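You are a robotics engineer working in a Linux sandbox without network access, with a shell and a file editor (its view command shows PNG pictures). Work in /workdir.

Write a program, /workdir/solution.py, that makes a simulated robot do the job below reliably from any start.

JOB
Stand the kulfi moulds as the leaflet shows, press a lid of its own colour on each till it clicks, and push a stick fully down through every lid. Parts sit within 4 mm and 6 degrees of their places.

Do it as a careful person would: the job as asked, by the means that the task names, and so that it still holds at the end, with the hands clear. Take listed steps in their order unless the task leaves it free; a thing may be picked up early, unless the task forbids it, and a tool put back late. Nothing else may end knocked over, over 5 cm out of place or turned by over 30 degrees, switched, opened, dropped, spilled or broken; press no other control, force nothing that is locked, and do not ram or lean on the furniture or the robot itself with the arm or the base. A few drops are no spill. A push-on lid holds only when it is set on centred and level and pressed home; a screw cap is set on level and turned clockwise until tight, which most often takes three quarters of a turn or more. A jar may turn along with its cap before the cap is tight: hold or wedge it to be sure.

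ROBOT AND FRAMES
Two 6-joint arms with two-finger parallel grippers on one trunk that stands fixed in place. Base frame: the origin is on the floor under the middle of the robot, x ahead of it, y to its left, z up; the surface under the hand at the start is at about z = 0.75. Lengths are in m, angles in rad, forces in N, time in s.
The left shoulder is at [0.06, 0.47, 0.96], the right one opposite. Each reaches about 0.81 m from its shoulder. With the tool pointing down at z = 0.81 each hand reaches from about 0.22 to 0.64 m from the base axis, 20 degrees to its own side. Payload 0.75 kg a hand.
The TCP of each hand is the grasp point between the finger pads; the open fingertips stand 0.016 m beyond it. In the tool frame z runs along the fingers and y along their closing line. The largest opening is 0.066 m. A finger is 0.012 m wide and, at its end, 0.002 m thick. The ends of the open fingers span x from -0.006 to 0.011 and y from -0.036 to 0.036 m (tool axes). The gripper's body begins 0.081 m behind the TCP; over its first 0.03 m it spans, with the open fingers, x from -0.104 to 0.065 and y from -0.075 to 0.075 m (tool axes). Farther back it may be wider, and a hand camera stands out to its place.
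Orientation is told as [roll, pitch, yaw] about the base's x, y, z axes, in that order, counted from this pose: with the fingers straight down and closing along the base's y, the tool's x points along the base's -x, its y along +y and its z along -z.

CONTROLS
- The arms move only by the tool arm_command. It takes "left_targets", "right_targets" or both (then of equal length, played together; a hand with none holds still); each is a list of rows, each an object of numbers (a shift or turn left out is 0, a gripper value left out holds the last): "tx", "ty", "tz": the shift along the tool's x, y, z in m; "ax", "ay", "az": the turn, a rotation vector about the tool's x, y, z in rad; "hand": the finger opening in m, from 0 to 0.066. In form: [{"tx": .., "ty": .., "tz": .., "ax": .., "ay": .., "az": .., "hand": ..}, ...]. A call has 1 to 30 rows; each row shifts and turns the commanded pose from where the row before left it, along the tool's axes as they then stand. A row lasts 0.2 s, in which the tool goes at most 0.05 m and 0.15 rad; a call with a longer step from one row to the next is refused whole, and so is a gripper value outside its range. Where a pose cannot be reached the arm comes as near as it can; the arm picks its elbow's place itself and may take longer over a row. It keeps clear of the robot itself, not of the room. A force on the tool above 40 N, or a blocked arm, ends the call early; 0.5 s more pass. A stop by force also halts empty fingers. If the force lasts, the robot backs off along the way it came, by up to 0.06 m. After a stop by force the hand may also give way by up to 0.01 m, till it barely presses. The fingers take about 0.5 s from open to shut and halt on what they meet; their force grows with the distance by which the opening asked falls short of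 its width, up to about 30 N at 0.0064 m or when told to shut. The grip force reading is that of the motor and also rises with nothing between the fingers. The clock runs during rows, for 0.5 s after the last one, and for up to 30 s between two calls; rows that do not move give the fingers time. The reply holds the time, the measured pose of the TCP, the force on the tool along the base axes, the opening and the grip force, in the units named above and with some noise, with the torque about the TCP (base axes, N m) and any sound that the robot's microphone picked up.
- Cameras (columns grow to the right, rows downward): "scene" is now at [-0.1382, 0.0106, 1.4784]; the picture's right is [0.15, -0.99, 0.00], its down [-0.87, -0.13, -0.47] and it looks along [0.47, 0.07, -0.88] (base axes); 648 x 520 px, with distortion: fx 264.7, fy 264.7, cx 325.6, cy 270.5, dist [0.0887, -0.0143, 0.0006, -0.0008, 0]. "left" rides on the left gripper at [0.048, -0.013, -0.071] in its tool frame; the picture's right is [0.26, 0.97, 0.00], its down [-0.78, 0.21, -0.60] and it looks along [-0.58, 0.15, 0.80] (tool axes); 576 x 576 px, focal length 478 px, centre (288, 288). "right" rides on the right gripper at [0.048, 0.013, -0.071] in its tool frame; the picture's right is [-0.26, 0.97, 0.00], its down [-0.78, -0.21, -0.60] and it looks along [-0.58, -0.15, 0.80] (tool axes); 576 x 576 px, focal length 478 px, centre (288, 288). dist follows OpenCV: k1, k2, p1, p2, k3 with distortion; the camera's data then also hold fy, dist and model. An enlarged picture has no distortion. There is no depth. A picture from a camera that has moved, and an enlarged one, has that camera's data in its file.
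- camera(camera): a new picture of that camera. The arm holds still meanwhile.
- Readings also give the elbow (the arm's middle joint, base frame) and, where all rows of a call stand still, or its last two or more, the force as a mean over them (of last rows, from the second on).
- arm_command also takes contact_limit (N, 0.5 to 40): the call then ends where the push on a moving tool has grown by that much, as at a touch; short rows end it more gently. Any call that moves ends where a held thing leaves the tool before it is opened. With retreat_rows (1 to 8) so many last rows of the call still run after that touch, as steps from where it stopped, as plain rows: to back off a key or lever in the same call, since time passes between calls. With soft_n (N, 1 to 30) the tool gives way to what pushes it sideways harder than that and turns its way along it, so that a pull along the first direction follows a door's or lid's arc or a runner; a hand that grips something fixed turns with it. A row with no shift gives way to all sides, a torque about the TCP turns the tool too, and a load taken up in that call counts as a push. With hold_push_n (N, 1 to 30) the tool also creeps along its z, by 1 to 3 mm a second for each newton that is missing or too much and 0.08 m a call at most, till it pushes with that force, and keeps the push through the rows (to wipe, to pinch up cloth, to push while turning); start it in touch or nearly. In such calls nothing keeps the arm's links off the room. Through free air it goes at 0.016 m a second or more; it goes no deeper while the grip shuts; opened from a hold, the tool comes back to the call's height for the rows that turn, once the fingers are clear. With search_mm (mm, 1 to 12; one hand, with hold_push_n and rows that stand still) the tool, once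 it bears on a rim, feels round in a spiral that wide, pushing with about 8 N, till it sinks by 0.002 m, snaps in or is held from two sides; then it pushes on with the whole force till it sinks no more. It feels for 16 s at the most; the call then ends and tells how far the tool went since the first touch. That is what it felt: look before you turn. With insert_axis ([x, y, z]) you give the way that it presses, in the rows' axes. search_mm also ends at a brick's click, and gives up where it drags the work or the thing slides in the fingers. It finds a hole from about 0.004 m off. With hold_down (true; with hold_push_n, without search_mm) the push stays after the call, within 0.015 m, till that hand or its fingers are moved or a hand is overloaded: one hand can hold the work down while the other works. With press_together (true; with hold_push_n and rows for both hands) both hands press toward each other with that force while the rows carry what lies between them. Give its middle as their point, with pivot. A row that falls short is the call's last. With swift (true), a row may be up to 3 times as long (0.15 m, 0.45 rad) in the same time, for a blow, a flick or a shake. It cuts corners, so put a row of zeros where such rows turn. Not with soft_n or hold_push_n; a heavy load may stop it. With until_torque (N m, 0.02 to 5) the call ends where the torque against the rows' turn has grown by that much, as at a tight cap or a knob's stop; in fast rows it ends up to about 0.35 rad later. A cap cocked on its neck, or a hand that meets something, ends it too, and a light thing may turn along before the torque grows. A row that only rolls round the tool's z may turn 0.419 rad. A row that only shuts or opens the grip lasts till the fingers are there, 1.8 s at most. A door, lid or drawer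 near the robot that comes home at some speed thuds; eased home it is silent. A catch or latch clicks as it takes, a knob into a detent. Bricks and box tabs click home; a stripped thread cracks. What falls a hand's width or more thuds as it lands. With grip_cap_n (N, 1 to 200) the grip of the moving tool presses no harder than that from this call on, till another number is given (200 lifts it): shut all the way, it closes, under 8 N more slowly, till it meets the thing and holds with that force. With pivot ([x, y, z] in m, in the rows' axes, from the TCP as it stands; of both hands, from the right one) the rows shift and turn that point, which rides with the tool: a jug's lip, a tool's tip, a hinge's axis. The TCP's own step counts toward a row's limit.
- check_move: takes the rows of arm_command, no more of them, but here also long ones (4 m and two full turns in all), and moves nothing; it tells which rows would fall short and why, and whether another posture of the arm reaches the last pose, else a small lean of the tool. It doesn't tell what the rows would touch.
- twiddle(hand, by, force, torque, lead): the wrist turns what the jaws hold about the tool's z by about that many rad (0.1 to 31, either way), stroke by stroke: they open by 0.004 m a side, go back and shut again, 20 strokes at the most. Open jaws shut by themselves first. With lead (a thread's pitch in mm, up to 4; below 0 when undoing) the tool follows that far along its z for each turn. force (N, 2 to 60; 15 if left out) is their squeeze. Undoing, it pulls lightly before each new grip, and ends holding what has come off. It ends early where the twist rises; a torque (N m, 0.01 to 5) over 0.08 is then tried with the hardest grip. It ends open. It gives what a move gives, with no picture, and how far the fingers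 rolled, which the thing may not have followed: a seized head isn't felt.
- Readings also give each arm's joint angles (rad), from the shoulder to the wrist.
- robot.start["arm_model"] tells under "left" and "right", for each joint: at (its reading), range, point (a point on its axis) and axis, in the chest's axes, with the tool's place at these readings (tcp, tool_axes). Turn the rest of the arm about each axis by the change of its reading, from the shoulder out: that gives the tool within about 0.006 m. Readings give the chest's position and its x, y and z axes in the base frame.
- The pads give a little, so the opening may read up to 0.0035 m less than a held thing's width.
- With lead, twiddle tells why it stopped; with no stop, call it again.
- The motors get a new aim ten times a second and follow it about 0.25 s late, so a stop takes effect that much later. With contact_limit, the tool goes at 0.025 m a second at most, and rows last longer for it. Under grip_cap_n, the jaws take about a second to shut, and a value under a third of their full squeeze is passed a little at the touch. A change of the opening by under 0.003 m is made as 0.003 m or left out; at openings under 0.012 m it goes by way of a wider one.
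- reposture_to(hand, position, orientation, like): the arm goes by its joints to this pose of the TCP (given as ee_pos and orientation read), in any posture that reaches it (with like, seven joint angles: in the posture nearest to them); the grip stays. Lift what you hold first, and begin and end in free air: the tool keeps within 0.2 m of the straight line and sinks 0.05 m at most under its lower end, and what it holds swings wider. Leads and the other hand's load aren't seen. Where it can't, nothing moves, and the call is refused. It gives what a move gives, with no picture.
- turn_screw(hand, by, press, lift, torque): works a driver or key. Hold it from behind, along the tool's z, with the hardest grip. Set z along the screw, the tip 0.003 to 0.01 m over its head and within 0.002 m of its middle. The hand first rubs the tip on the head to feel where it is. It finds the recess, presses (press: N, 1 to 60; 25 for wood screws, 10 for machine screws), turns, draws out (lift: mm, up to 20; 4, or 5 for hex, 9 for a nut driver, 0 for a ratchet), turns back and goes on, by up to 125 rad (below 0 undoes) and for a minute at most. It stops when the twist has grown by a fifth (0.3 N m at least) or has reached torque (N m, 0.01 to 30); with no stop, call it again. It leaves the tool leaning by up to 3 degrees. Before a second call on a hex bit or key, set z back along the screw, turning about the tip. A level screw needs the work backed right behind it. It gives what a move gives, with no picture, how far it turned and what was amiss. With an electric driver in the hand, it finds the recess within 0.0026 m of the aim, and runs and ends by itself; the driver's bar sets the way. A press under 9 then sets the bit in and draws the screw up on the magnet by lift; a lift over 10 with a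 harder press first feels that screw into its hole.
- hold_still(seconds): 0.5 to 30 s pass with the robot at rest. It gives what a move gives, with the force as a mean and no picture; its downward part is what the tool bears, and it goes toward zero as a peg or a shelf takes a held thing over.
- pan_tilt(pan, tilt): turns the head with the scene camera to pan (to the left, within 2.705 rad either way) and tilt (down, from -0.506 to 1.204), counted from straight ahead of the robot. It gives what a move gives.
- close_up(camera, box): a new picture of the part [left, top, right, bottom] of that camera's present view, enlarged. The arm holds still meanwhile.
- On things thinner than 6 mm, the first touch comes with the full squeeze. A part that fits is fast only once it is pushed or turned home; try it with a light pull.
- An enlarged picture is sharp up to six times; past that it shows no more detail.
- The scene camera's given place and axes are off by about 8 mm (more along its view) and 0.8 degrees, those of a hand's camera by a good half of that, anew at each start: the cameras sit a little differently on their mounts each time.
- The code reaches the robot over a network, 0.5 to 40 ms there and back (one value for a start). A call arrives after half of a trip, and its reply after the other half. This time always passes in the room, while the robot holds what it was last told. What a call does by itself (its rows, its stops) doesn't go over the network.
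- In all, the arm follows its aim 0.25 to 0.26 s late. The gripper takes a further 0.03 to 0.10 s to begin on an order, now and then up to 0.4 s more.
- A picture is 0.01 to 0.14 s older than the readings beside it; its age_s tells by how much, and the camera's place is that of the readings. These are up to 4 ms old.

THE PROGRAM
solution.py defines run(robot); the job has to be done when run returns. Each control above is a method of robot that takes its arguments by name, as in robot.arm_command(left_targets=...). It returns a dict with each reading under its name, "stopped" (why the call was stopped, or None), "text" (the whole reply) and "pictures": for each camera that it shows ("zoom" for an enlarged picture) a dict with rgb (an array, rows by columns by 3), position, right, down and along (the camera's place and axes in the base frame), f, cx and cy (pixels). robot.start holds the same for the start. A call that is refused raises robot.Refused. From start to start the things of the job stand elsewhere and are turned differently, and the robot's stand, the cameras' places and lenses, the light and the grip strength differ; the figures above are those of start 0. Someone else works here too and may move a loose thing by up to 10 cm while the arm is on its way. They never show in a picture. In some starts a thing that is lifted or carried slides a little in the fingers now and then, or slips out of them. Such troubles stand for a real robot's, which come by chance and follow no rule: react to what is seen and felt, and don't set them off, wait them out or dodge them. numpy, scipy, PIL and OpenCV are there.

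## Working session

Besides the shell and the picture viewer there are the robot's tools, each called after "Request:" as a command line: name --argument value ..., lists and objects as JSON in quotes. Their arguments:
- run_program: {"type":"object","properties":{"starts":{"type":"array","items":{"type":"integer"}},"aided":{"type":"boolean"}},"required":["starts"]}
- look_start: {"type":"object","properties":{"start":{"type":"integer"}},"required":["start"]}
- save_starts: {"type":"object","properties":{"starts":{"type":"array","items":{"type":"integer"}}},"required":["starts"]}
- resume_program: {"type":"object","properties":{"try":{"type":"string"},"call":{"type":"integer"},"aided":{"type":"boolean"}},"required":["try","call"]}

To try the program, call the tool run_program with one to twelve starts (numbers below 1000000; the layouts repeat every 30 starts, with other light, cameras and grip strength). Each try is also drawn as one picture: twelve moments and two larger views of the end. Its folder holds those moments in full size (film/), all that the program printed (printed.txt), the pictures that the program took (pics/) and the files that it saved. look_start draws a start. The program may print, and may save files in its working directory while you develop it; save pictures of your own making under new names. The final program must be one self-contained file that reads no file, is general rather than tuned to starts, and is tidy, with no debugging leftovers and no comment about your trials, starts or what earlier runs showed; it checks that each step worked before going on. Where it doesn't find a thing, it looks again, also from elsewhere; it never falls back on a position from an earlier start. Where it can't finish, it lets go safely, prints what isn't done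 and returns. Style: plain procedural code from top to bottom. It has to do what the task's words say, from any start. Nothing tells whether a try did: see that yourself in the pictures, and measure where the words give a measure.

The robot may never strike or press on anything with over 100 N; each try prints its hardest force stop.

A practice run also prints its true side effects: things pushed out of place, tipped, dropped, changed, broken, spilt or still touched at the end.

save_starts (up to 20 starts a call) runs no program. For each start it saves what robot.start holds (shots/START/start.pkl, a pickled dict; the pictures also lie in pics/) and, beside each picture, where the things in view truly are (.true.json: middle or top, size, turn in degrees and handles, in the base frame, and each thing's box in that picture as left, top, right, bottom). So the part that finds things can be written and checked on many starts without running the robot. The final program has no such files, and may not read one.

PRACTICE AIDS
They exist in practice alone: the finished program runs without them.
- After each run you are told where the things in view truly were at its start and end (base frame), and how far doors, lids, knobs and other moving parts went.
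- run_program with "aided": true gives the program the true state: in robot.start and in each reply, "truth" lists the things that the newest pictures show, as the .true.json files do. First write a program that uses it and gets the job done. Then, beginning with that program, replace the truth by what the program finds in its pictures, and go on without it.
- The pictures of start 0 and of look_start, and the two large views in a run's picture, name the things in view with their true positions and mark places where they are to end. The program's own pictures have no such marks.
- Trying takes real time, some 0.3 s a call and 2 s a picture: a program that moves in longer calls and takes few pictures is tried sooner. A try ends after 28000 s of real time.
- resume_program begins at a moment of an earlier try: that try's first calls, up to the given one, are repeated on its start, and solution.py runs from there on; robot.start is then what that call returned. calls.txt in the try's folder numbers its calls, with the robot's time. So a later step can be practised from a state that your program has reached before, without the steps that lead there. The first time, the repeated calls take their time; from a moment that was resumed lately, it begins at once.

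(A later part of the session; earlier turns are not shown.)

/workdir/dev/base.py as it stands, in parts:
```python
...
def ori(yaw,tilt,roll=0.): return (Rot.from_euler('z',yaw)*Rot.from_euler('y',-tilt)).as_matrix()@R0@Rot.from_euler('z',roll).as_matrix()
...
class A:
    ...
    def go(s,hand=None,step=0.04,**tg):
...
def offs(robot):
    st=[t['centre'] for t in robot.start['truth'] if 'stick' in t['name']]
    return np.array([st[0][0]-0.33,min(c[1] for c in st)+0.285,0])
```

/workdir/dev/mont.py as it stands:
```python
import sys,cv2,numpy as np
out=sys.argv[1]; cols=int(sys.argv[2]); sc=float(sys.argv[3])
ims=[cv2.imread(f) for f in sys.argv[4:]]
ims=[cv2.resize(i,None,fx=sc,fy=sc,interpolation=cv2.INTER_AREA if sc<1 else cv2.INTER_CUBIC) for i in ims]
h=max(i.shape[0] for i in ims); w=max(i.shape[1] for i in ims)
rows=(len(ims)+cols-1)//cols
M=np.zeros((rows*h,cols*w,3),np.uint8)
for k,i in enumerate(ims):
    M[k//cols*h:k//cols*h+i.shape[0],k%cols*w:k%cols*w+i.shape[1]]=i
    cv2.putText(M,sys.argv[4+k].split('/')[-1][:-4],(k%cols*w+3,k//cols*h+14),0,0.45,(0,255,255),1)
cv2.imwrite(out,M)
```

```bash
cd /workdir; cat dev/base.py > solution.py; cat >> solution.py <<'E'
def run(robot):
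    a=A(robot); off=offs(robot); log=[]
    def shot(h,box=None):
        r=robot.camera(camera=h) if box is None else robot.close_up(camera=h,box=box)
        log.append((h,a.r,list(r['pictures'].values())[0]))
    def look(h,M,yaw,tilt,d):
        camp=np.array([0.048,-0.013 if h=='left' else 0.013,-0.071]); al=np.array([-0.58,0.15 if h=='left' else -0.15,0.8])
        R=ori(yaw,tilt); return np.array(M)+off-R@(al*d+camp),R
    a.go(left=look('left',(0.435,0.35,0.85),-0.5,0.3,0.26),right=look('right',(0.465,0,0.82),0.7,0.2,0.3))
    for w in [0.066,0.052,0.04,0.02,0.006,0.0,0.066]:
        a.r=robot.arm_command(left_targets=[{'hand':w},{}],right_targets=[{'hand':w},{}])
        print(w,a.r['left_gripper_width'],a.r['right_gripper_width'],a.r['left_gripper_force'])
        shot('left'); shot('right')
    a.go(left=look('left',(0.395,0.425,0.85),-0.5,0.6,0.17),right=look('right',(0.465,0,0.82),0.9,0.5,0.25)); shot('left'); shot('right')
    a.go(left=look('left',(0.395,0.425,0.84),-0.9,0.85,0.16),right=look('right',(0.465,-0.03,0.82),1.4,0.3,0.2)); shot('left'); shot('right')
    a.go(right=look('right',(0.495,-0.23,0.77),1.4,0.0,0.33)); shot('right')
    a.go(right=look('right',(0.573,-0.272,0.77),1.2,0.4,0.16)); shot('right')
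    a.go(right=look('right',(0.573,-0.272,0.77),1.2,0.7,0.2)); shot('right'); shot('right',[188,188,388,388])
    a.go(right=look('right',(0.5,-0.272,0.9),1.2,0.5,0.25))
    a.go(right=look('right',(0.33,-0.25,0.89),0.9,0.5,0.2)); shot('right')
    a.go(right=look('right',(0.33,-0.285,0.89),0.5,0.8,0.13)); shot('right')
    pickle.dump((robot.start,log),open('log.pkl','wb'))
E
```

```text
(no output)
```

Request:
run_program --starts '[3,4,6,7,11,12,13,14,15,17,20,21]'

```text
start 3: the program crashed; ended at 0 s after 0 calls; force stops 0; side effects: none; picture: runs/010_start3/film.png
truly, at the start (base frame, m): green kulfi mould middle [0.525, 0.25, 0.809], turned -90.0 degrees; bamboo stick middle [0.38, -0.185, 0.832], turned -90.0 degrees; green kulfi mould middle [0.445, 0.175, 0.809], turned -90.0 degrees; bamboo stick middle [0.38, -0.225, 0.832], turned -90.0 degrees; yellow kulfi mould middle [0.445, 0.325, 0.809], turned -90.0 degrees; bamboo stick middle [0.38, -0.265, 0.832], turned -90.0 degrees; yellow kulfi mould middle [0.525, 0.175, 0.809], turned -90.0 degrees; bamboo stick middle [0.38, -0.305, 0.832], turned -90.0 degrees; pink kulfi mould middle [0.525, 0.325, 0.809], turned -90.0 degrees; bamboo stick middle [0.38, -0.345, 0.832], turned -90.0 degrees; pink kulfi mould middle [0.445, 0.25, 0.809], turned -90.0 degrees; bamboo stick middle [0.38, -0.385, 0.832], turned -90.0 degrees; green kulfi lid middle [0.545, -0.29, 0.769], turned 0.0 degrees; green kulfi lid middle [0.545, -0.372, 0.769], turned 0.0 degrees; yellow kulfi lid middle [0.623, -0.372, 0.769], turned 0.0 degrees; yellow kulfi lid middle [0.467, -0.372, 0.769], turned -90.0 degrees
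truly, at the end (base frame, m): green kulfi mould middle [0.525, 0.25, 0.809], turned -90.0 degrees; bamboo stick middle [0.38, -0.185, 0.832], turned -90.0 degrees; green kulfi mould middle [0.445, 0.175, 0.809], turned -90.0 degrees; bamboo stick middle [0.38, -0.225, 0.832], turned -90.0 degrees; yellow kulfi mould middle [0.445, 0.325, 0.809], turned -90.0 degrees; bamboo stick middle [0.38, -0.265, 0.832], turned -90.0 degrees; yellow kulfi mould middle [0.525, 0.175, 0.809], turned -90.0 degrees; bamboo stick middle [0.38, -0.305, 0.832], turned -90.0 degrees; pink kulfi mould middle [0.525, 0.325, 0.809], turned -90.0 degrees; bamboo stick middle [0.38, -0.345, 0.832], turned -90.0 degrees; pink kulfi mould middle [0.445, 0.25, 0.809], turned -90.0 degrees; bamboo stick middle [0.38, -0.385, 0.832], turned -90.0 degrees; green kulfi lid middle [0.545, -0.29, 0.769], turned 0.0 degrees; green kulfi lid middle [0.545, -0.372, 0.769], turned 0.0 degrees; yellow kulfi lid middle [0.623, -0.372, 0.769], turned 0.0 degrees; yellow kulfi lid middle [0.467, -0.372, 0.769], turned -90.0 degrees
Traceback (most recent call last):
  File "solution.py", line 40, in run
    a=A(robot); off=offs(robot); log=[]
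                    ~~~~^^^^^^^
  File "solution.py", line 37, in offs
    st=[t['centre'] for t in robot.start['truth'] if 'stick' in t['name']]
                             ~~~~~~~~~~~^^^^^^^^^
KeyError: 'truth'

start 4: the program crashed; ended at 0 s after 0 calls; force stops 0; side effects: none; picture: runs/010_start4/film.png
truly, at the start (base frame, m): green kulfi mould middle [0.575, 0.3, 0.809], turned -90.0 degrees; bamboo stick middle [0.43, -0.135, 0.832], turned -90.0 degrees; green kulfi mould middle [0.495, 0.225, 0.809], turned -90.0 degrees; bamboo stick middle [0.43, -0.175, 0.832], turned -90.0 degrees; yellow kulfi mould middle [0.495, 0.375, 0.809], turned -90.0 degrees; bamboo stick middle [0.43, -0.215, 0.832], turned -90.0 degrees; yellow kulfi mould middle [0.575, 0.225, 0.809], turned -90.0 degrees; bamboo stick middle [0.43, -0.255, 0.832], turned -90.0 degrees; pink kulfi mould middle [0.575, 0.375, 0.809], turned -90.0 degrees; bamboo stick middle [0.43, -0.295, 0.832], turned -90.0 degrees; pink kulfi mould middle [0.495, 0.3, 0.809], turned -90.0 degrees; bamboo stick middle [0.43, -0.335, 0.832], turned -90.0 degrees; green kulfi lid middle [0.595, -0.24, 0.769], turned 0.0 degrees; green kulfi lid middle [0.595, -0.322, 0.769], turned 0.0 degrees; yellow kulfi lid middle [0.673, -0.322, 0.769], turned 0.0 degrees; yellow kulfi lid middle [0.517, -0.322, 0.769], turned -90.0 degrees
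truly, at the end (base frame, m): green kulfi mould middle [0.575, 0.3, 0.809], turned -90.0 degrees; bamboo stick middle [0.43, -0.135, 0.832], turned -90.0 degrees; green kulfi mould middle [0.495, 0.225, 0.809], turned -90.0 degrees; bamboo stick middle [0.43, -0.175, 0.832], turned -90.0 degrees; yellow kulfi mould middle [0.495, 0.375, 0.809], turned -90.0 degrees; bamboo stick middle [0.43, -0.215, 0.832], turned -90.0 degrees; yellow kulfi mould middle [0.575, 0.225, 0.809], turned -90.0 degrees; bamboo stick middle [0.43, -0.255, 0.832], turned -90.0 degrees; pink kulfi mould middle [0.575, 0.375, 0.809], turned -90.0 degrees; bamboo stick middle [0.43, -0.295, 0.832], turned -90.0 degrees; pink kulfi mould middle [0.495, 0.3, 0.809], turned -90.0 degrees; bamboo stick middle [0.43, -0.335, 0.832], turned -90.0 degrees; green kulfi lid middle [0.595, -0.24, 0.769], turned 0.0 degrees; green kulfi lid middle [0.595, -0.322, 0.769], turned 0.0 degrees; yellow kulfi lid middle [0.673, -0.322, 0.769], turned 0.0 degrees; yellow kulfi lid middle [0.517, -0.322, 0.769], turned -90.0 degrees
Traceback (most recent call last):
  File "solution.py", line 40, in run
    a=A(robot); off=offs(robot); log=[]
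                    ~~~~^^^^^^^
  File "solution.py", line 37, in offs
    st=[t['centre'] for t in robot.start['truth'] if 'stick' in t['name']]
                             ~~~~~~~~~~~^^^^^^^^^
KeyError: 'truth'

start 6: the program crashed; ended at 0 s after 0 calls; force stops 0; side effects: none; picture: runs/010_start6/film.png
truly, at the start (base frame, m): green kulfi mould middle [0.525, 0.35, 0.809], turned -90.0 degrees; bamboo stick middle [0.38, -0.085, 0.832], turned -90.0 degrees; green kulfi mould middle [0.445, 0.275, 0.809], turned -90.0 degrees; bamboo stick middle [0.38, -0.125, 0.832], turned -90.0 degrees; yellow kulfi mould middle [0.445, 0.425, 0.809], turned -90.0 degrees; bamboo stick middle [0.38, -0.165, 0.832], turned -90.0 degrees; yellow kulfi mould middle [0.525, 0.275, 0.809], turned -90.0 degrees; bamboo stick middle [0.38, -0.205, 0.832], turned -90.0 degrees; pink kulfi mould middle [0.525, 0.425, 0.809], turned -90.0 degrees; bamboo stick middle [0.38, -0.245, 0.832], turned -90.0 degrees; pink kulfi mould middle [0.445, 0.35, 0.809], turned -90.0 degrees; bamboo stick middle [0.38, -0.285, 0.832], turned -90.0 degrees; green kulfi lid middle [0.545, -0.19, 0.769], turned 0.0 degrees; green kulfi lid middle [0.545, -0.272, 0.769], turned 0.0 degrees; yellow kulfi lid middle [0.623, -0.272, 0.769], turned 0.0 degrees; yellow kulfi lid middle [0.467, -0.272, 0.769], turned -90.0 degrees
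truly, at the end (base frame, m): green kulfi mould middle [0.525, 0.35, 0.809], turned -90.0 degrees; bamboo stick middle [0.38, -0.085, 0.832], turned -90.0 degrees; green kulfi mould middle [0.445, 0.275, 0.809], turned -90.0 degrees; bamboo stick middle [0.38, -0.125, 0.832], turned -90.0 degrees; yellow kulfi mould middle [0.445, 0.425, 0.809], turned -90.0 degrees; bamboo stick middle [0.38, -0.165, 0.832], turned -90.0 degrees; yellow kulfi mould middle [0.525, 0.275, 0.809], turned -90.0 degrees; bamboo stick middle [0.38, -0.205, 0.832], turned -90.0 degrees; pink kulfi mould middle [0.525, 0.425, 0.809], turned -90.0 degrees; bamboo stick middle [0.38, -0.245, 0.832], turned -90.0 degrees; pink kulfi mould middle [0.445, 0.35, 0.809], turned -90.0 degrees; bamboo stick middle [0.38, -0.285, 0.832], turned -90.0 degrees; green kulfi lid middle [0.545, -0.19, 0.769], turned 0.0 degrees; green kulfi lid middle [0.545, -0.272, 0.769], turned 0.0 degrees; yellow kulfi lid middle [0.623, -0.272, 0.769], turned 0.0 degrees; yellow kulfi lid middle [0.467, -0.272, 0.769], turned -90.0 degrees
Traceback (most recent call last):
  File "solution.py", line 40, in run
    a=A(robot); off=offs(robot); log=[]
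                    ~~~~^^^^^^^
  File "solution.py", line 37, in offs
    st=[t['centre'] for t in robot.start['truth'] if 'stick' in t['name']]
                             ~~~~~~~~~~~^^^^^^^^^
KeyError: 'truth'

start 7: the program crashed; ended at 0 s after 0 calls; force stops 0; side effects: none; picture: runs/010_start7/film.png
truly, at the start (base frame, m): green kulfi mould middle [0.525, 0.35, 0.809], turned -90.0 degrees; bamboo stick middle [0.38, -0.085, 0.832], turned -90.0 degrees; green kulfi mould middle [0.445, 0.275, 0.809], turned -90.0 degrees; bamboo stick middle [0.38, -0.125, 0.832], turned -90.0 degrees; yellow kulfi mould middle [0.445, 0.425, 0.809], turned -90.0 degrees; bamboo stick middle [0.38, -0.165, 0.832], turned -90.0 degrees; yellow kulfi mould middle [0.525, 0.275, 0.809], turned -90.0 degrees; bamboo stick middle [0.38, -0.205, 0.832], turned -90.0 degrees; pink kulfi mould middle [0.525, 0.425, 0.809], turned -90.0 degrees; bamboo stick middle [0.38, -0.245, 0.832], turned -90.0 degrees; pink kulfi mould middle [0.445, 0.35, 0.809], turned -90.0 degrees; bamboo stick middle [0.38, -0.285, 0.832], turned -90.0 degrees; green kulfi lid middle [0.545, -0.19, 0.769], turned 0.0 degrees; green kulfi lid middle [0.545, -0.272, 0.769], turned 0.0 degrees; yellow kulfi lid middle [0.623, -0.272, 0.769], turned 0.0 degrees; yellow kulfi lid middle [0.467, -0.272, 0.769], turned -90.0 degrees
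truly, at the end (base frame, m): green kulfi mould middle [0.525, 0.35, 0.809], turned -90.0 degrees; bamboo stick middle [0.38, -0.085, 0.832], turned -90.0 degrees; green kulfi mould middle [0.445, 0.275, 0.809], turned -90.0 degrees; bamboo stick middle [0.38, -0.125, 0.832], turned -90.0 degrees; yellow kulfi mould middle [0.445, 0.425, 0.809], turned -90.0 degrees; bamboo stick middle [0.38, -0.165, 0.832], turned -90.0 degrees; yellow kulfi mould middle [0.525, 0.275, 0.809], turned -90.0 degrees; bamboo stick middle [0.38, -0.205, 0.832], turned -90.0 degrees; pink kulfi mould middle [0.525, 0.425, 0.809], turned -90.0 degrees; bamboo stick middle [0.38, -0.245, 0.832], turned -90.0 degrees; pink kulfi mould middle [0.445, 0.35, 0.809], turned -90.0 degrees; bamboo stick middle [0.38, -0.285, 0.832], turned -90.0 degrees; green kulfi lid middle [0.545, -0.19, 0.769], turned 0.0 degrees; green kulfi lid middle [0.545, -0.272, 0.769], turned 0.0 degrees; yellow kulfi lid middle [0.623, -0.272, 0.769], turned 0.0 degrees; yellow kulfi lid middle [0.467, -0.272, 0.769], turned -90.0 degrees
Traceback (most recent call last):
  File "solution.py", line 40, in run
    a=A(robot); off=offs(robot); log=[]
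                    ~~~~^^^^^^^
  File "solution.py", line 37, in offs
    st=[t['centre'] for t in robot.start['truth'] if 'stick' in t['name']]
                             ~~~~~~~~~~~^^^^^^^^^
KeyError: 'truth'

start 11: the program crashed; ended at 0 s after 0 calls; force stops 0; side effects: none; picture: runs/010_start11/film.png
truly, at the start (base frame, m): green kulfi mould middle [0.525, 0.2, 0.809], turned -90.0 degrees; bamboo stick middle [0.38, -0.235, 0.832], turned -90.0 degrees; green kulfi mould middle [0.445, 0.125, 0.809], turned -90.0 degrees; bamboo stick middle [0.38, -0.275, 0.832], turned -90.0 degrees; yellow kulfi mould middle [0.445, 0.275, 0.809], turned -90.0 degrees; bamboo stick middle [0.38, -0.315, 0.832], turned -90.0 degrees; yellow kulfi mould middle [0.525, 0.125, 0.809], turned -90.0 degrees; bamboo stick middle [0.38, -0.355, 0.832], turned -90.0 degrees; pink kulfi mould middle [0.525, 0.275, 0.809], turned -90.0 degrees; bamboo stick middle [0.38, -0.395, 0.832], turned -90.0 degrees; pink kulfi mould middle [0.445, 0.2, 0.809], turned -90.0 degrees; bamboo stick middle [0.38, -0.435, 0.832], turned -90.0 degrees; green kulfi lid middle [0.545, -0.34, 0.769], turned 0.0 degrees; green kulfi lid middle [0.545, -0.422, 0.769], turned 0.0 degrees; yellow kulfi lid middle [0.623, -0.422, 0.769], turned 0.0 degrees; yellow kulfi lid middle [0.467, -0.422, 0.769], turned -90.0 degrees
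truly, at the end (base frame, m): green kulfi mould middle [0.525, 0.2, 0.809], turned -90.0 degrees; bamboo stick middle [0.38, -0.235, 0.832], turned -90.0 degrees; green kulfi mould middle [0.445, 0.125, 0.809], turned -90.0 degrees; bamboo stick middle [0.38, -0.275, 0.832], turned -90.0 degrees; yellow kulfi mould middle [0.445, 0.275, 0.809], turned -90.0 degrees; bamboo stick middle [0.38, -0.315, 0.832], turned -90.0 degrees; yellow kulfi mould middle [0.525, 0.125, 0.809], turned -90.0 degrees; bamboo stick middle [0.38, -0.355, 0.832], turned -90.0 degrees; pink kulfi mould middle [0.525, 0.275, 0.809], turned -90.0 degrees; bamboo stick middle [0.38, -0.395, 0.832], turned -90.0 degrees; pink kulfi mould middle [0.445, 0.2, 0.809], turned -90.0 degrees; bamboo stick middle [0.38, -0.435, 0.832], turned -90.0 degrees; green kulfi lid middle [0.545, -0.34, 0.769], turned 0.0 degrees; green kulfi lid middle [0.545, -0.422, 0.769], turned 0.0 degrees; yellow kulfi lid middle [0.623, -0.422, 0.769], turned 0.0 degrees; yellow kulfi lid middle [0.467, -0.422, 0.769], turned -90.0 degrees
Traceback (most recent call last):
  File "solution.py", line 40, in run
    a=A(robot); off=offs(robot); log=[]
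                    ~~~~^^^^^^^
  File "solution.py", line 37, in offs
    st=[t['centre'] for t in robot.start['truth'] if 'stick' in t['name']]
                             ~~~~~~~~~~~^^^^^^^^^
KeyError: 'truth'

start 12: the program crashed; ended at 0 s after 0 calls; force stops 0; side effects: none; picture: runs/010_start12/film.png
truly, at the start (base frame, m): green kulfi mould middle [0.525, 0.25, 0.809], turned -90.0 degrees; bamboo stick middle [0.38, -0.185, 0.832], turned -90.0 degrees; green kulfi mould middle [0.445, 0.175, 0.809], turned -90.0 degrees; bamboo stick middle [0.38, -0.225, 0.832], turned -90.0 degrees; yellow kulfi mould middle [0.445, 0.325, 0.809], turned -90.0 degrees; bamboo stick middle [0.38, -0.265, 0.832], turned -90.0 degrees; yellow kulfi mould middle [0.525, 0.175, 0.809], turned -90.0 degrees; bamboo stick middle [0.38, -0.305, 0.832], turned -90.0 degrees; pink kulfi mould middle [0.525, 0.325, 0.809], turned -90.0 degrees; bamboo stick middle [0.38, -0.345, 0.832], turned -90.0 degrees; pink kulfi mould middle [0.445, 0.25, 0.809], turned -90.0 degrees; bamboo stick middle [0.38, -0.385, 0.832], turned -90.0 degrees; green kulfi lid middle [0.545, -0.29, 0.769], turned 0.0 degrees; green kulfi lid middle [0.545, -0.372, 0.769], turned 0.0 degrees; yellow kulfi lid middle [0.623, -0.372, 0.769], turned 0.0 degrees; yellow kulfi lid middle [0.467, -0.372, 0.769], turned -90.0 degrees
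truly, at the end (base frame, m): green kulfi mould middle [0.525, 0.25, 0.809], turned -90.0 degrees; bamboo stick middle [0.38, -0.185, 0.832], turned -90.0 degrees; green kulfi mould middle [0.445, 0.175, 0.809], turned -90.0 degrees; bamboo stick middle [0.38, -0.225, 0.832], turned -90.0 degrees; yellow kulfi mould middle [0.445, 0.325, 0.809], turned -90.0 degrees; bamboo stick middle [0.38, -0.265, 0.832], turned -90.0 degrees; yellow kulfi mould middle [0.525, 0.175, 0.809], turned -90.0 degrees; bamboo stick middle [0.38, -0.305, 0.832], turned -90.0 degrees; pink kulfi mould middle [0.525, 0.325, 0.809], turned -90.0 degrees; bamboo stick middle [0.38, -0.345, 0.832], turned -90.0 degrees; pink kulfi mould middle [0.445, 0.25, 0.809], turned -90.0 degrees; bamboo stick middle [0.38, -0.385, 0.832], turned -90.0 degrees; green kulfi lid middle [0.545, -0.29, 0.769], turned 0.0 degrees; green kulfi lid middle [0.545, -0.372, 0.769], turned 0.0 degrees; yellow kulfi lid middle [0.623, -0.372, 0.769], turned 0.0 degrees; yellow kulfi lid middle [0.467, -0.372, 0.769], turned -90.0 degrees
Traceback (most recent call last):
  File "solution.py", line 40, in run
    a=A(robot); off=offs(robot); log=[]
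                    ~~~~^^^^^^^
  File "solution.py", line 37, in offs
    st=[t['centre'] for t in robot.start['truth'] if 'stick' in t['name']]
                             ~~~~~~~~~~~^^^^^^^^^
KeyError: 'truth'

start 13: the program crashed; ended at 0 s after 0 calls; force stops 0; side effects: none; picture: runs/010_start13/film.png
truly, at the start (base frame, m): green kulfi mould middle [0.475, 0.3, 0.809], turned -90.0 degrees; bamboo stick middle [0.33, -0.135, 0.832], turned -90.0 degrees; green kulfi mould middle [0.395, 0.225, 0.809], turned -90.0 degrees; bamboo stick middle [0.33, -0.175, 0.832], turned -90.0 degrees; yellow kulfi mould middle [0.395, 0.375, 0.809], turned -90.0 degrees; bamboo stick middle [0.33, -0.215, 0.832], turned -90.0 degrees; yellow kulfi mould middle [0.475, 0.225, 0.809], turned -90.0 degrees; bamboo stick middle [0.33, -0.255, 0.832], turned -90.0 degrees; pink kulfi mould middle [0.475, 0.375, 0.809], turned -90.0 degrees; bamboo stick middle [0.33, -0.295, 0.832], turned -90.0 degrees; pink kulfi mould middle [0.395, 0.3, 0.809], turned -90.0 degrees; bamboo stick middle [0.33, -0.335, 0.832], turned -90.0 degrees; green kulfi lid middle [0.495, -0.24, 0.769], turned 0.0 degrees; green kulfi lid middle [0.495, -0.322, 0.769], turned 0.0 degrees; yellow kulfi lid middle [0.573, -0.322, 0.769], turned 0.0 degrees; yellow kulfi lid middle [0.417, -0.322, 0.769], turned -90.0 degrees
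truly, at the end (base frame, m): green kulfi mould middle [0.475, 0.3, 0.809], turned -90.0 degrees; bamboo stick middle [0.33, -0.135, 0.832], turned -90.0 degrees; green kulfi mould middle [0.395, 0.225, 0.809], turned -90.0 degrees; bamboo stick middle [0.33, -0.175, 0.832], turned -90.0 degrees; yellow kulfi mould middle [0.395, 0.375, 0.809], turned -90.0 degrees; bamboo stick middle [0.33, -0.215, 0.832], turned -90.0 degrees; yellow kulfi mould middle [0.475, 0.225, 0.809], turned -90.0 degrees; bamboo stick middle [0.33, -0.255, 0.832], turned -90.0 degrees; pink kulfi mould middle [0.475, 0.375, 0.809], turned -90.0 degrees; bamboo stick middle [0.33, -0.295, 0.832], turned -90.0 degrees; pink kulfi mould middle [0.395, 0.3, 0.809], turned -90.0 degrees; bamboo stick middle [0.33, -0.335, 0.832], turned -90.0 degrees; green kulfi lid middle [0.495, -0.24, 0.769], turned 0.0 degrees; green kulfi lid middle [0.495, -0.322, 0.769], turned 0.0 degrees; yellow kulfi lid middle [0.573, -0.322, 0.769], turned 0.0 degrees; yellow kulfi lid middle [0.417, -0.322, 0.769], turned -90.0 degrees
Traceback (most recent call last):
  File "solution.py", line 40, in run
    a=A(robot); off=offs(robot); log=[]
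                    ~~~~^^^^^^^
  File "solution.py", line 37, in offs
    st=[t['centre'] for t in robot.start['truth'] if 'stick' in t['name']]
                             ~~~~~~~~~~~^^^^^^^^^
KeyError: 'truth'

start 14: the program crashed; ended at 0 s after 0 calls; force stops 0; side effects: none; picture: runs/010_start14/film.png
truly, at the start (base frame, m): green kulfi mould middle [0.575, 0.35, 0.809], turned -90.0 degrees; bamboo stick middle [0.43, -0.085, 0.832], turned -90.0 degrees; green kulfi mould middle [0.495, 0.275, 0.809], turned -90.0 degrees; bamboo stick middle [0.43, -0.125, 0.832], turned -90.0 degrees; yellow kulfi mould middle [0.495, 0.425, 0.809], turned -90.0 degrees; bamboo stick middle [0.43, -0.165, 0.832], turned -90.0 degrees; yellow kulfi mould middle [0.575, 0.275, 0.809], turned -90.0 degrees; bamboo stick middle [0.43, -0.205, 0.832], turned -90.0 degrees; pink kulfi mould middle [0.575, 0.425, 0.809], turned -90.0 degrees; bamboo stick middle [0.43, -0.245, 0.832], turned -90.0 degrees; pink kulfi mould middle [0.495, 0.35, 0.809], turned -90.0 degrees; bamboo stick middle [0.43, -0.285, 0.832], turned -90.0 degrees; green kulfi lid middle [0.595, -0.19, 0.769], turned 0.0 degrees; green kulfi lid middle [0.595, -0.272, 0.769], turned 0.0 degrees; yellow kulfi lid middle [0.673, -0.272, 0.769], turned 0.0 degrees; yellow kulfi lid middle [0.517, -0.272, 0.769], turned -90.0 degrees
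truly, at the end (base frame, m): green kulfi mould middle [0.575, 0.35, 0.809], turned -90.0 degrees; bamboo stick middle [0.43, -0.085, 0.832], turned -90.0 degrees; green kulfi mould middle [0.495, 0.275, 0.809], turned -90.0 degrees; bamboo stick middle [0.43, -0.125, 0.832], turned -90.0 degrees; yellow kulfi mould middle [0.495, 0.425, 0.809], turned -90.0 degrees; bamboo stick middle [0.43, -0.165, 0.832], turned -90.0 degrees; yellow kulfi mould middle [0.575, 0.275, 0.809], turned -90.0 degrees; bamboo stick middle [0.43, -0.205, 0.832], turned -90.0 degrees; pink kulfi mould middle [0.575, 0.425, 0.809], turned -90.0 degrees; bamboo stick middle [0.43, -0.245, 0.832], turned -90.0 degrees; pink kulfi mould middle [0.495, 0.35, 0.809], turned -90.0 degrees; bamboo stick middle [0.43, -0.285, 0.832], turned -90.0 degrees; green kulfi lid middle [0.595, -0.19, 0.769], turned 0.0 degrees; green kulfi lid middle [0.595, -0.272, 0.769], turned 0.0 degrees; yellow kulfi lid middle [0.673, -0.272, 0.769], turned 0.0 degrees; yellow kulfi lid middle [0.517, -0.272, 0.769], turned -90.0 degrees
Traceback (most recent call last):
  File "solution.py", line 40, in run
    a=A(robot); off=offs(robot); log=[]
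                    ~~~~^^^^^^^
  File "solution.py", line 37, in offs
    st=[t['centre'] for t in robot.start['truth'] if 'stick' in t['name']]
                             ~~~~~~~~~~~^^^^^^^^^
KeyError: 'truth'

start 15: the program crashed; ended at 0 s after 0 calls; force stops 0; side effects: none; picture: runs/010_start15/film.png
truly, at the start (base frame, m): green kulfi mould middle [0.475, 0.2, 0.809], turned -90.0 degrees; bamboo stick middle [0.33, -0.235, 0.832], turned -90.0 degrees; green kulfi mould middle [0.395, 0.125, 0.809], turned -90.0 degrees; bamboo stick middle [0.33, -0.275, 0.832], turned -90.0 degrees; yellow kulfi mould middle [0.395, 0.275, 0.809], turned -90.0 degrees; bamboo stick middle [0.33, -0.315, 0.832], turned -90.0 degrees; yellow kulfi mould middle [0.475, 0.125, 0.809], turned -90.0 degrees; bamboo stick middle [0.33, -0.355, 0.832], turned -90.0 degrees; pink kulfi mould middle [0.475, 0.275, 0.809], turned -90.0 degrees; bamboo stick middle [0.33, -0.395, 0.832], turned -90.0 degrees; pink kulfi mould middle [0.395, 0.2, 0.809], turned -90.0 degrees; bamboo stick middle [0.33, -0.435, 0.832], turned -90.0 degrees; green kulfi lid middle [0.495, -0.34, 0.769], turned 0.0 degrees; green kulfi lid middle [0.495, -0.422, 0.769], turned 0.0 degrees; yellow kulfi lid middle [0.573, -0.422, 0.769], turned 0.0 degrees; yellow kulfi lid middle [0.417, -0.422, 0.769], turned -90.0 degrees
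truly, at the end (base frame, m): green kulfi mould middle [0.475, 0.2, 0.809], turned -90.0 degrees; bamboo stick middle [0.33, -0.235, 0.832], turned -90.0 degrees; green kulfi mould middle [0.395, 0.125, 0.809], turned -90.0 degrees; bamboo stick middle [0.33, -0.275, 0.832], turned -90.0 degrees; yellow kulfi mould middle [0.395, 0.275, 0.809], turned -90.0 degrees; bamboo stick middle [0.33, -0.315, 0.832], turned -90.0 degrees; yellow kulfi mould middle [0.475, 0.125, 0.809], turned -90.0 degrees; bamboo stick middle [0.33, -0.355, 0.832], turned -90.0 degrees; pink kulfi mould middle [0.475, 0.275, 0.809], turned -90.0 degrees; bamboo stick middle [0.33, -0.395, 0.832], turned -90.0 degrees; pink kulfi mould middle [0.395, 0.2, 0.809], turned -90.0 degrees; bamboo stick middle [0.33, -0.435, 0.832], turned -90.0 degrees; green kulfi lid middle [0.495, -0.34, 0.769], turned 0.0 degrees; green kulfi lid middle [0.495, -0.422, 0.769], turned 0.0 degrees; yellow kulfi lid middle [0.573, -0.422, 0.769], turned 0.0 degrees; yellow kulfi lid middle [0.417, -0.422, 0.769], turned -90.0 degrees
Traceback (most recent call last):
  File "solution.py", line 40, in run
    a=A(robot); off=offs(robot); log=[]
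                    ~~~~^^^^^^^
  File "solution.py", line 37, in offs
    st=[t['centre'] for t in robot.start['truth'] if 'stick' in t['name']]
                             ~~~~~~~~~~~^^^^^^^^^
KeyError: 'truth'

start 17: the program crashed; ended at 0 s after 0 calls; force stops 0; side effects: none; picture: runs/010_start17/film.png
truly, at the start (base frame, m): green kulfi mould middle [0.575, 0.25, 0.809], turned -90.0 degrees; bamboo stick middle [0.43, -0.185, 0.832], turned -90.0 degrees; green kulfi mould middle [0.495, 0.175, 0.809], turned -90.0 degrees; bamboo stick middle [0.43, -0.225, 0.832], turned -90.0 degrees; yellow kulfi mould middle [0.495, 0.325, 0.809], turned -90.0 degrees; bamboo stick middle [0.43, -0.265, 0.832], turned -90.0 degrees; yellow kulfi mould middle [0.575, 0.175, 0.809], turned -90.0 degrees; bamboo stick middle [0.43, -0.305, 0.832], turned -90.0 degrees; pink kulfi mould middle [0.575, 0.325, 0.809], turned -90.0 degrees; bamboo stick middle [0.43, -0.345, 0.832], turned -90.0 degrees; pink kulfi mould middle [0.495, 0.25, 0.809], turned -90.0 degrees; bamboo stick middle [0.43, -0.385, 0.832], turned -90.0 degrees; green kulfi lid middle [0.595, -0.29, 0.769], turned 0.0 degrees; green kulfi lid middle [0.595, -0.372, 0.769], turned 0.0 degrees; yellow kulfi lid middle [0.673, -0.372, 0.769], turned 0.0 degrees; yellow kulfi lid middle [0.517, -0.372, 0.769], turned -90.0 degrees
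truly, at the end (base frame, m): green kulfi mould middle [0.575, 0.25, 0.809], turned -90.0 degrees; bamboo stick middle [0.43, -0.185, 0.832], turned -90.0 degrees; green kulfi mould middle [0.495, 0.175, 0.809], turned -90.0 degrees; bamboo stick middle [0.43, -0.225, 0.832], turned -90.0 degrees; yellow kulfi mould middle [0.495, 0.325, 0.809], turned -90.0 degrees; bamboo stick middle [0.43, -0.265, 0.832], turned -90.0 degrees; yellow kulfi mould middle [0.575, 0.175, 0.809], turned -90.0 degrees; bamboo stick middle [0.43, -0.305, 0.832], turned -90.0 degrees; pink kulfi mould middle [0.575, 0.325, 0.809], turned -90.0 degrees; bamboo stick middle [0.43, -0.345, 0.832], turned -90.0 degrees; pink kulfi mould middle [0.495, 0.25, 0.809], turned -90.0 degrees; bamboo stick middle [0.43, -0.385, 0.832], turned -90.0 degrees; green kulfi lid middle [0.595, -0.29, 0.769], turned 0.0 degrees; green kulfi lid middle [0.595, -0.372, 0.769], turned 0.0 degrees; yellow kulfi lid middle [0.673, -0.372, 0.769], turned 0.0 degrees; yellow kulfi lid middle [0.517, -0.372, 0.769], turned -90.0 degrees
Traceback (most recent call last):
  File "solution.py", line 40, in run
    a=A(robot); off=offs(robot); log=[]
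                    ~~~~^^^^^^^
  File "solution.py", line 37, in offs
    st=[t['centre'] for t in robot.start['truth'] if 'stick' in t['name']]
                             ~~~~~~~~~~~^^^^^^^^^
KeyError: 'truth'

start 20: the program crashed; ended at 0 s after 0 calls; force stops 0; side effects: none; picture: runs/010_start20/film.png
truly, at the start (base frame, m): green kulfi mould middle [0.475, 0.25, 0.809], turned -90.0 degrees; bamboo stick middle [0.33, -0.185, 0.832], turned -90.0 degrees; green kulfi mould middle [0.395, 0.175, 0.809], turned -90.0 degrees; bamboo stick middle [0.33, -0.225, 0.832], turned -90.0 degrees; yellow kulfi mould middle [0.395, 0.325, 0.809], turned -90.0 degrees; bamboo stick middle [0.33, -0.265, 0.832], turned -90.0 degrees; yellow kulfi mould middle [0.475, 0.175, 0.809], turned -90.0 degrees; bamboo stick middle [0.33, -0.305, 0.832], turned -90.0 degrees; pink kulfi mould middle [0.475, 0.325, 0.809], turned -90.0 degrees; bamboo stick middle [0.33, -0.345, 0.832], turned -90.0 degrees; pink kulfi mould middle [0.395, 0.25, 0.809], turned -90.0 degrees; bamboo stick middle [0.33, -0.385, 0.832], turned -90.0 degrees; green kulfi lid middle [0.495, -0.29, 0.769], turned 0.0 degrees; green kulfi lid middle [0.495, -0.372, 0.769], turned 0.0 degrees; yellow kulfi lid middle [0.573, -0.372, 0.769], turned 0.0 degrees; yellow kulfi lid middle [0.417, -0.372, 0.769], turned -90.0 degrees
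truly, at the end (base frame, m): green kulfi mould middle [0.475, 0.25, 0.809], turned -90.0 degrees; bamboo stick middle [0.33, -0.185, 0.832], turned -90.0 degrees; green kulfi mould middle [0.395, 0.175, 0.809], turned -90.0 degrees; bamboo stick middle [0.33, -0.225, 0.832], turned -90.0 degrees; yellow kulfi mould middle [0.395, 0.325, 0.809], turned -90.0 degrees; bamboo stick middle [0.33, -0.265, 0.832], turned -90.0 degrees; yellow kulfi mould middle [0.475, 0.175, 0.809], turned -90.0 degrees; bamboo stick middle [0.33, -0.305, 0.832], turned -90.0 degrees; pink kulfi mould middle [0.475, 0.325, 0.809], turned -90.0 degrees; bamboo stick middle [0.33, -0.345, 0.832], turned -90.0 degrees; pink kulfi mould middle [0.395, 0.25, 0.809], turned -90.0 degrees; bamboo stick middle [0.33, -0.385, 0.832], turned -90.0 degrees; green kulfi lid middle [0.495, -0.29, 0.769], turned 0.0 degrees; green kulfi lid middle [0.495, -0.372, 0.769], turned 0.0 degrees; yellow kulfi lid middle [0.573, -0.372, 0.769], turned 0.0 degrees; yellow kulfi lid middle [0.417, -0.372, 0.769], turned -90.0 degrees
Traceback (most recent call last):
  File "solution.py", line 40, in run
    a=A(robot); off=offs(robot); log=[]
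                    ~~~~^^^^^^^
  File "solution.py", line 37, in offs
    st=[t['centre'] for t in robot.start['truth'] if 'stick' in t['name']]
                             ~~~~~~~~~~~^^^^^^^^^
KeyError: 'truth'

start 21: the program crashed; ended at 0 s after 0 calls; force stops 0; side effects: none; picture: runs/010_start21/film.png
truly, at the start (base frame, m): green kulfi mould middle [0.475, 0.3, 0.809], turned -90.0 degrees; bamboo stick middle [0.33, -0.135, 0.832], turned -90.0 degrees; green kulfi mould middle [0.395, 0.225, 0.809], turned -90.0 degrees; bamboo stick middle [0.33, -0.175, 0.832], turned -90.0 degrees; yellow kulfi mould middle [0.395, 0.375, 0.809], turned -90.0 degrees; bamboo stick middle [0.33, -0.215, 0.832], turned -90.0 degrees; yellow kulfi mould middle [0.475, 0.225, 0.809], turned -90.0 degrees; bamboo stick middle [0.33, -0.255, 0.832], turned -90.0 degrees; pink kulfi mould middle [0.475, 0.375, 0.809], turned -90.0 degrees; bamboo stick middle [0.33, -0.295, 0.832], turned -90.0 degrees; pink kulfi mould middle [0.395, 0.3, 0.809], turned -90.0 degrees; bamboo stick middle [0.33, -0.335, 0.832], turned -90.0 degrees; green kulfi lid middle [0.495, -0.24, 0.769], turned 0.0 degrees; green kulfi lid middle [0.495, -0.322, 0.769], turned 0.0 degrees; yellow kulfi lid middle [0.573, -0.322, 0.769], turned 0.0 degrees; yellow kulfi lid middle [0.417, -0.322, 0.769], turned -90.0 degrees
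truly, at the end (base frame, m): green kulfi mould middle [0.475, 0.3, 0.809], turned -90.0 degrees; bamboo stick middle [0.33, -0.135, 0.832], turned -90.0 degrees; green kulfi mould middle [0.395, 0.225, 0.809], turned -90.0 degrees; bamboo stick middle [0.33, -0.175, 0.832], turned -90.0 degrees; yellow kulfi mould middle [0.395, 0.375, 0.809], turned -90.0 degrees; bamboo stick middle [0.33, -0.215, 0.832], turned -90.0 degrees; yellow kulfi mould middle [0.475, 0.225, 0.809], turned -90.0 degrees; bamboo stick middle [0.33, -0.255, 0.832], turned -90.0 degrees; pink kulfi mould middle [0.475, 0.375, 0.809], turned -90.0 degrees; bamboo stick middle [0.33, -0.295, 0.832], turned -90.0 degrees; pink kulfi mould middle [0.395, 0.3, 0.809], turned -90.0 degrees; bamboo stick middle [0.33, -0.335, 0.832], turned -90.0 degrees; green kulfi lid middle [0.495, -0.24, 0.769], turned 0.0 degrees; green kulfi lid middle [0.495, -0.322, 0.769], turned 0.0 degrees; yellow kulfi lid middle [0.573, -0.322, 0.769], turned 0.0 degrees; yellow kulfi lid middle [0.417, -0.322, 0.769], turned -90.0 degrees
Traceback (most recent call last):
  File "solution.py", line 40, in run
    a=A(robot); off=offs(robot); log=[]
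                    ~~~~^^^^^^^
  File "solution.py", line 37, in offs
    st=[t['centre'] for t in robot.start['truth'] if 'stick' in t['name']]
                             ~~~~~~~~~~~^^^^^^^^^
KeyError: 'truth'
```

```bash
cd /workdir; python3 dev/mont.py /tmp/m.png 4 0.62 $(ls runs/010_start3/pics/*.png | tail -n +4 | sed -n '1,2p;7,8p;15,30p')
```

```text
Traceback (most recent call last):
  File "/workdir/dev/mont.py", line 5, in <module>
    h=max(i.shape[0] for i in ims); w=max(i.shape[1] for i in ims)
ValueError: max() iterable argument is empty
```

View /tmp/m.png

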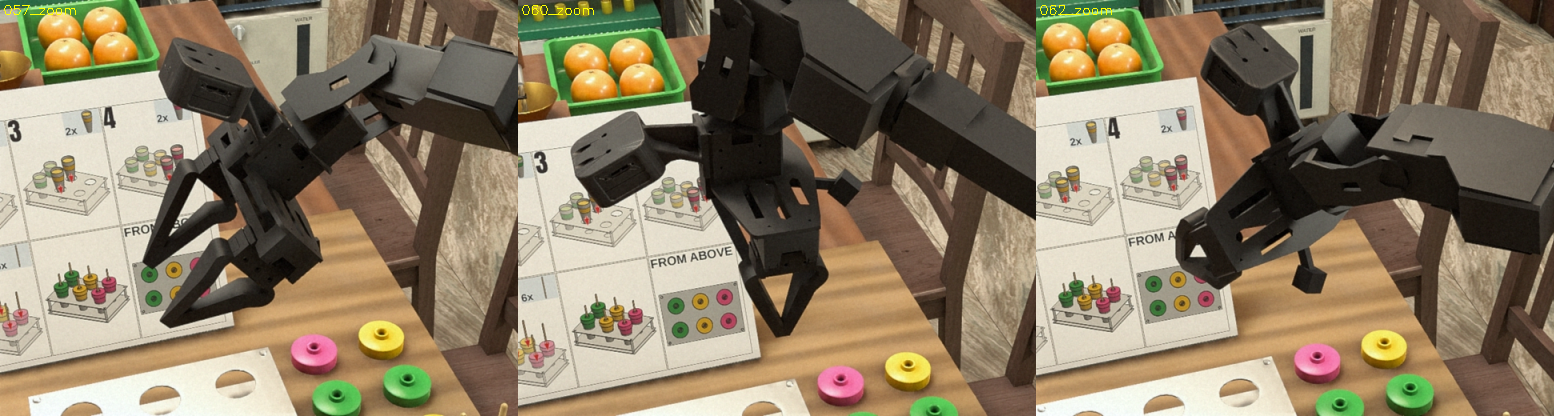

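Request:
run_program --starts '[3,13,17]' --aided true

```text
start 3: the program ran to its end; ended at 24 s after 40 calls; force stops 0; side effects: none; picture: runs/011_start3/film.png
truly, at the start (base frame, m): green kulfi mould middle [0.525, 0.25, 0.809], turned -90.0 degrees; bamboo stick middle [0.38, -0.185, 0.832], turned -90.0 degrees; green kulfi mould middle [0.445, 0.175, 0.809], turned -90.0 degrees; bamboo stick middle [0.38, -0.225, 0.832], turned -90.0 degrees; yellow kulfi mould middle [0.445, 0.325, 0.809], turned -90.0 degrees; bamboo stick middle [0.38, -0.265, 0.832], turned -90.0 degrees; yellow kulfi mould middle [0.525, 0.175, 0.809], turned -90.0 degrees; bamboo stick middle [0.38, -0.305, 0.832], turned -90.0 degrees; pink kulfi mould middle [0.525, 0.325, 0.809], turned -90.0 degrees; bamboo stick middle [0.38, -0.345, 0.832], turned -90.0 degrees; pink kulfi mould middle [0.445, 0.25, 0.809], turned -90.0 degrees; bamboo stick middle [0.38, -0.385, 0.832], turned -90.0 degrees; green kulfi lid middle [0.545, -0.29, 0.769], turned 0.0 degrees; green kulfi lid middle [0.545, -0.372, 0.769], turned 0.0 degrees; yellow kulfi lid middle [0.623, -0.372, 0.769], turned 0.0 degrees; yellow kulfi lid middle [0.467, -0.372, 0.769], turned -90.0 degrees
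truly, at the end (base frame, m): green kulfi mould middle [0.525, 0.25, 0.809], turned -90.0 degrees; bamboo stick middle [0.393, -0.19, 0.832], turned -71.0 degrees; green kulfi mould middle [0.445, 0.175, 0.809], turned -90.0 degrees; bamboo stick middle [0.39, -0.228, 0.832], turned -90.0 degrees; yellow kulfi mould middle [0.445, 0.325, 0.809], turned -90.0 degrees; bamboo stick middle [0.388, -0.268, 0.832], turned -90.0 degrees; yellow kulfi mould middle [0.525, 0.175, 0.809], turned -90.0 degrees; bamboo stick middle [0.386, -0.309, 0.832], turned -95.0 degrees; pink kulfi mould middle [0.525, 0.325, 0.809], turned -90.0 degrees; bamboo stick middle [0.382, -0.347, 0.832], turned -91.0 degrees; pink kulfi mould middle [0.445, 0.25, 0.809], turned -90.0 degrees; bamboo stick middle [0.381, -0.388, 0.832], turned -92.0 degrees; green kulfi lid middle [0.545, -0.29, 0.769], turned 0.0 degrees; green kulfi lid middle [0.545, -0.372, 0.769], turned 0.0 degrees; yellow kulfi lid middle [0.623, -0.372, 0.769], turned 0.0 degrees; yellow kulfi lid middle [0.467, -0.372, 0.769], turned -90.0 degrees
0.066 0.066 0.066 0.1
0.052 0.052 0.052 0.0
0.04 0.04 0.04 0.1
0.02 0.02 0.02 0.1
0.006 0.006 0.006 0.1
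0.0 0.0 0.0 25.6
0.066 0.066 0.0658 0.1

start 13: the program ran to its end; ended at 23 s after 40 calls; force stops 0; side effects: none; picture: runs/011_start13/film.png
truly, at the start (base frame, m): green kulfi mould middle [0.475, 0.3, 0.809], turned -90.0 degrees; bamboo stick middle [0.33, -0.135, 0.832], turned -90.0 degrees; green kulfi mould middle [0.395, 0.225, 0.809], turned -90.0 degrees; bamboo stick middle [0.33, -0.175, 0.832], turned -90.0 degrees; yellow kulfi mould middle [0.395, 0.375, 0.809], turned -90.0 degrees; bamboo stick middle [0.33, -0.215, 0.832], turned -90.0 degrees; yellow kulfi mould middle [0.475, 0.225, 0.809], turned -90.0 degrees; bamboo stick middle [0.33, -0.255, 0.832], turned -90.0 degrees; pink kulfi mould middle [0.475, 0.375, 0.809], turned -90.0 degrees; bamboo stick middle [0.33, -0.295, 0.832], turned -90.0 degrees; pink kulfi mould middle [0.395, 0.3, 0.809], turned -90.0 degrees; bamboo stick middle [0.33, -0.335, 0.832], turned -90.0 degrees; green kulfi lid middle [0.495, -0.24, 0.769], turned 0.0 degrees; green kulfi lid middle [0.495, -0.322, 0.769], turned 0.0 degrees; yellow kulfi lid middle [0.573, -0.322, 0.769], turned 0.0 degrees; yellow kulfi lid middle [0.417, -0.322, 0.769], turned -90.0 degrees
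truly, at the end (base frame, m): green kulfi mould middle [0.475, 0.3, 0.809], turned -90.0 degrees; bamboo stick middle [0.341, -0.14, 0.832], turned -71.0 degrees; green kulfi mould middle [0.395, 0.225, 0.809], turned -90.0 degrees; bamboo stick middle [0.34, -0.178, 0.832], turned -92.0 degrees; yellow kulfi mould middle [0.395, 0.375, 0.809], turned -90.0 degrees; bamboo stick middle [0.339, -0.219, 0.832], turned -94.0 degrees; yellow kulfi mould middle [0.475, 0.225, 0.809], turned -90.0 degrees; bamboo stick middle [0.335, -0.257, 0.832], turned -90.0 degrees; pink kulfi mould middle [0.475, 0.375, 0.809], turned -90.0 degrees; bamboo stick middle [0.333, -0.298, 0.832], turned -94.0 degrees; pink kulfi mould middle [0.395, 0.3, 0.809], turned -90.0 degrees; bamboo stick middle [0.331, -0.338, 0.832], turned -94.0 degrees; green kulfi lid middle [0.495, -0.24, 0.769], turned 0.0 degrees; green kulfi lid middle [0.495, -0.322, 0.769], turned 0.0 degrees; yellow kulfi lid middle [0.573, -0.322, 0.769], turned 0.0 degrees; yellow kulfi lid middle [0.417, -0.322, 0.769], turned -90.0 degrees
0.066 0.0661 0.0661 0.1
0.052 0.0521 0.0521 0.0
0.04 0.04 0.04 0.1
0.02 0.0199 0.0199 0.0
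0.006 0.0059 0.0059 0.1
0.0 0.0 0.0 25.0
0.066 0.0658 0.0661 0.1

start 17: the program ran to its end; ended at 24 s after 40 calls; force stops 0; side effects: none; picture: runs/011_start17/film.png
truly, at the start (base frame, m): green kulfi mould middle [0.575, 0.25, 0.809], turned -90.0 degrees; bamboo stick middle [0.43, -0.185, 0.832], turned -90.0 degrees; green kulfi mould middle [0.495, 0.175, 0.809], turned -90.0 degrees; bamboo stick middle [0.43, -0.225, 0.832], turned -90.0 degrees; yellow kulfi mould middle [0.495, 0.325, 0.809], turned -90.0 degrees; bamboo stick middle [0.43, -0.265, 0.832], turned -90.0 degrees; yellow kulfi mould middle [0.575, 0.175, 0.809], turned -90.0 degrees; bamboo stick middle [0.43, -0.305, 0.832], turned -90.0 degrees; pink kulfi mould middle [0.575, 0.325, 0.809], turned -90.0 degrees; bamboo stick middle [0.43, -0.345, 0.832], turned -90.0 degrees; pink kulfi mould middle [0.495, 0.25, 0.809], turned -90.0 degrees; bamboo stick middle [0.43, -0.385, 0.832], turned -90.0 degrees; green kulfi lid middle [0.595, -0.29, 0.769], turned 0.0 degrees; green kulfi lid middle [0.595, -0.372, 0.769], turned 0.0 degrees; yellow kulfi lid middle [0.673, -0.372, 0.769], turned 0.0 degrees; yellow kulfi lid middle [0.517, -0.372, 0.769], turned -90.0 degrees
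truly, at the end (base frame, m): green kulfi mould middle [0.575, 0.25, 0.809], turned -90.0 degrees; bamboo stick middle [0.443, -0.19, 0.832], turned -71.0 degrees; green kulfi mould middle [0.495, 0.175, 0.809], turned -90.0 degrees; bamboo stick middle [0.44, -0.228, 0.832], turned -95.0 degrees; yellow kulfi mould middle [0.495, 0.325, 0.809], turned -90.0 degrees; bamboo stick middle [0.436, -0.269, 0.832], turned -93.0 degrees; yellow kulfi mould middle [0.575, 0.175, 0.809], turned -90.0 degrees; bamboo stick middle [0.434, -0.309, 0.832], turned -93.0 degrees; pink kulfi mould middle [0.575, 0.325, 0.809], turned -90.0 degrees; bamboo stick middle [0.431, -0.349, 0.832], turned -93.0 degrees; pink kulfi mould middle [0.495, 0.25, 0.809], turned -90.0 degrees; bamboo stick middle [0.429, -0.388, 0.832], turned -94.0 degrees; green kulfi lid middle [0.595, -0.29, 0.769], turned 0.0 degrees; green kulfi lid middle [0.595, -0.372, 0.769], turned 0.0 degrees; yellow kulfi lid middle [0.673, -0.372, 0.769], turned 0.0 degrees; yellow kulfi lid middle [0.517, -0.372, 0.769], turned -90.0 degrees
0.066 0.066 0.066 0.1
0.052 0.052 0.052 0.1
0.04 0.04 0.04 0.0
0.02 0.02 0.02 0.0
0.006 0.006 0.006 0.1
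0.0 0.0 0.0 25.0
0.066 0.0658 0.0658 0.0
```

```bash
cd /workdir; python3 dev/mont.py /tmp/m.png 4 0.62 $(ls runs/011_start3/pics/*.png | tail -n +4 | sed -n '1,2p;7,8p;15,30p')
```

```text
(no output)
```

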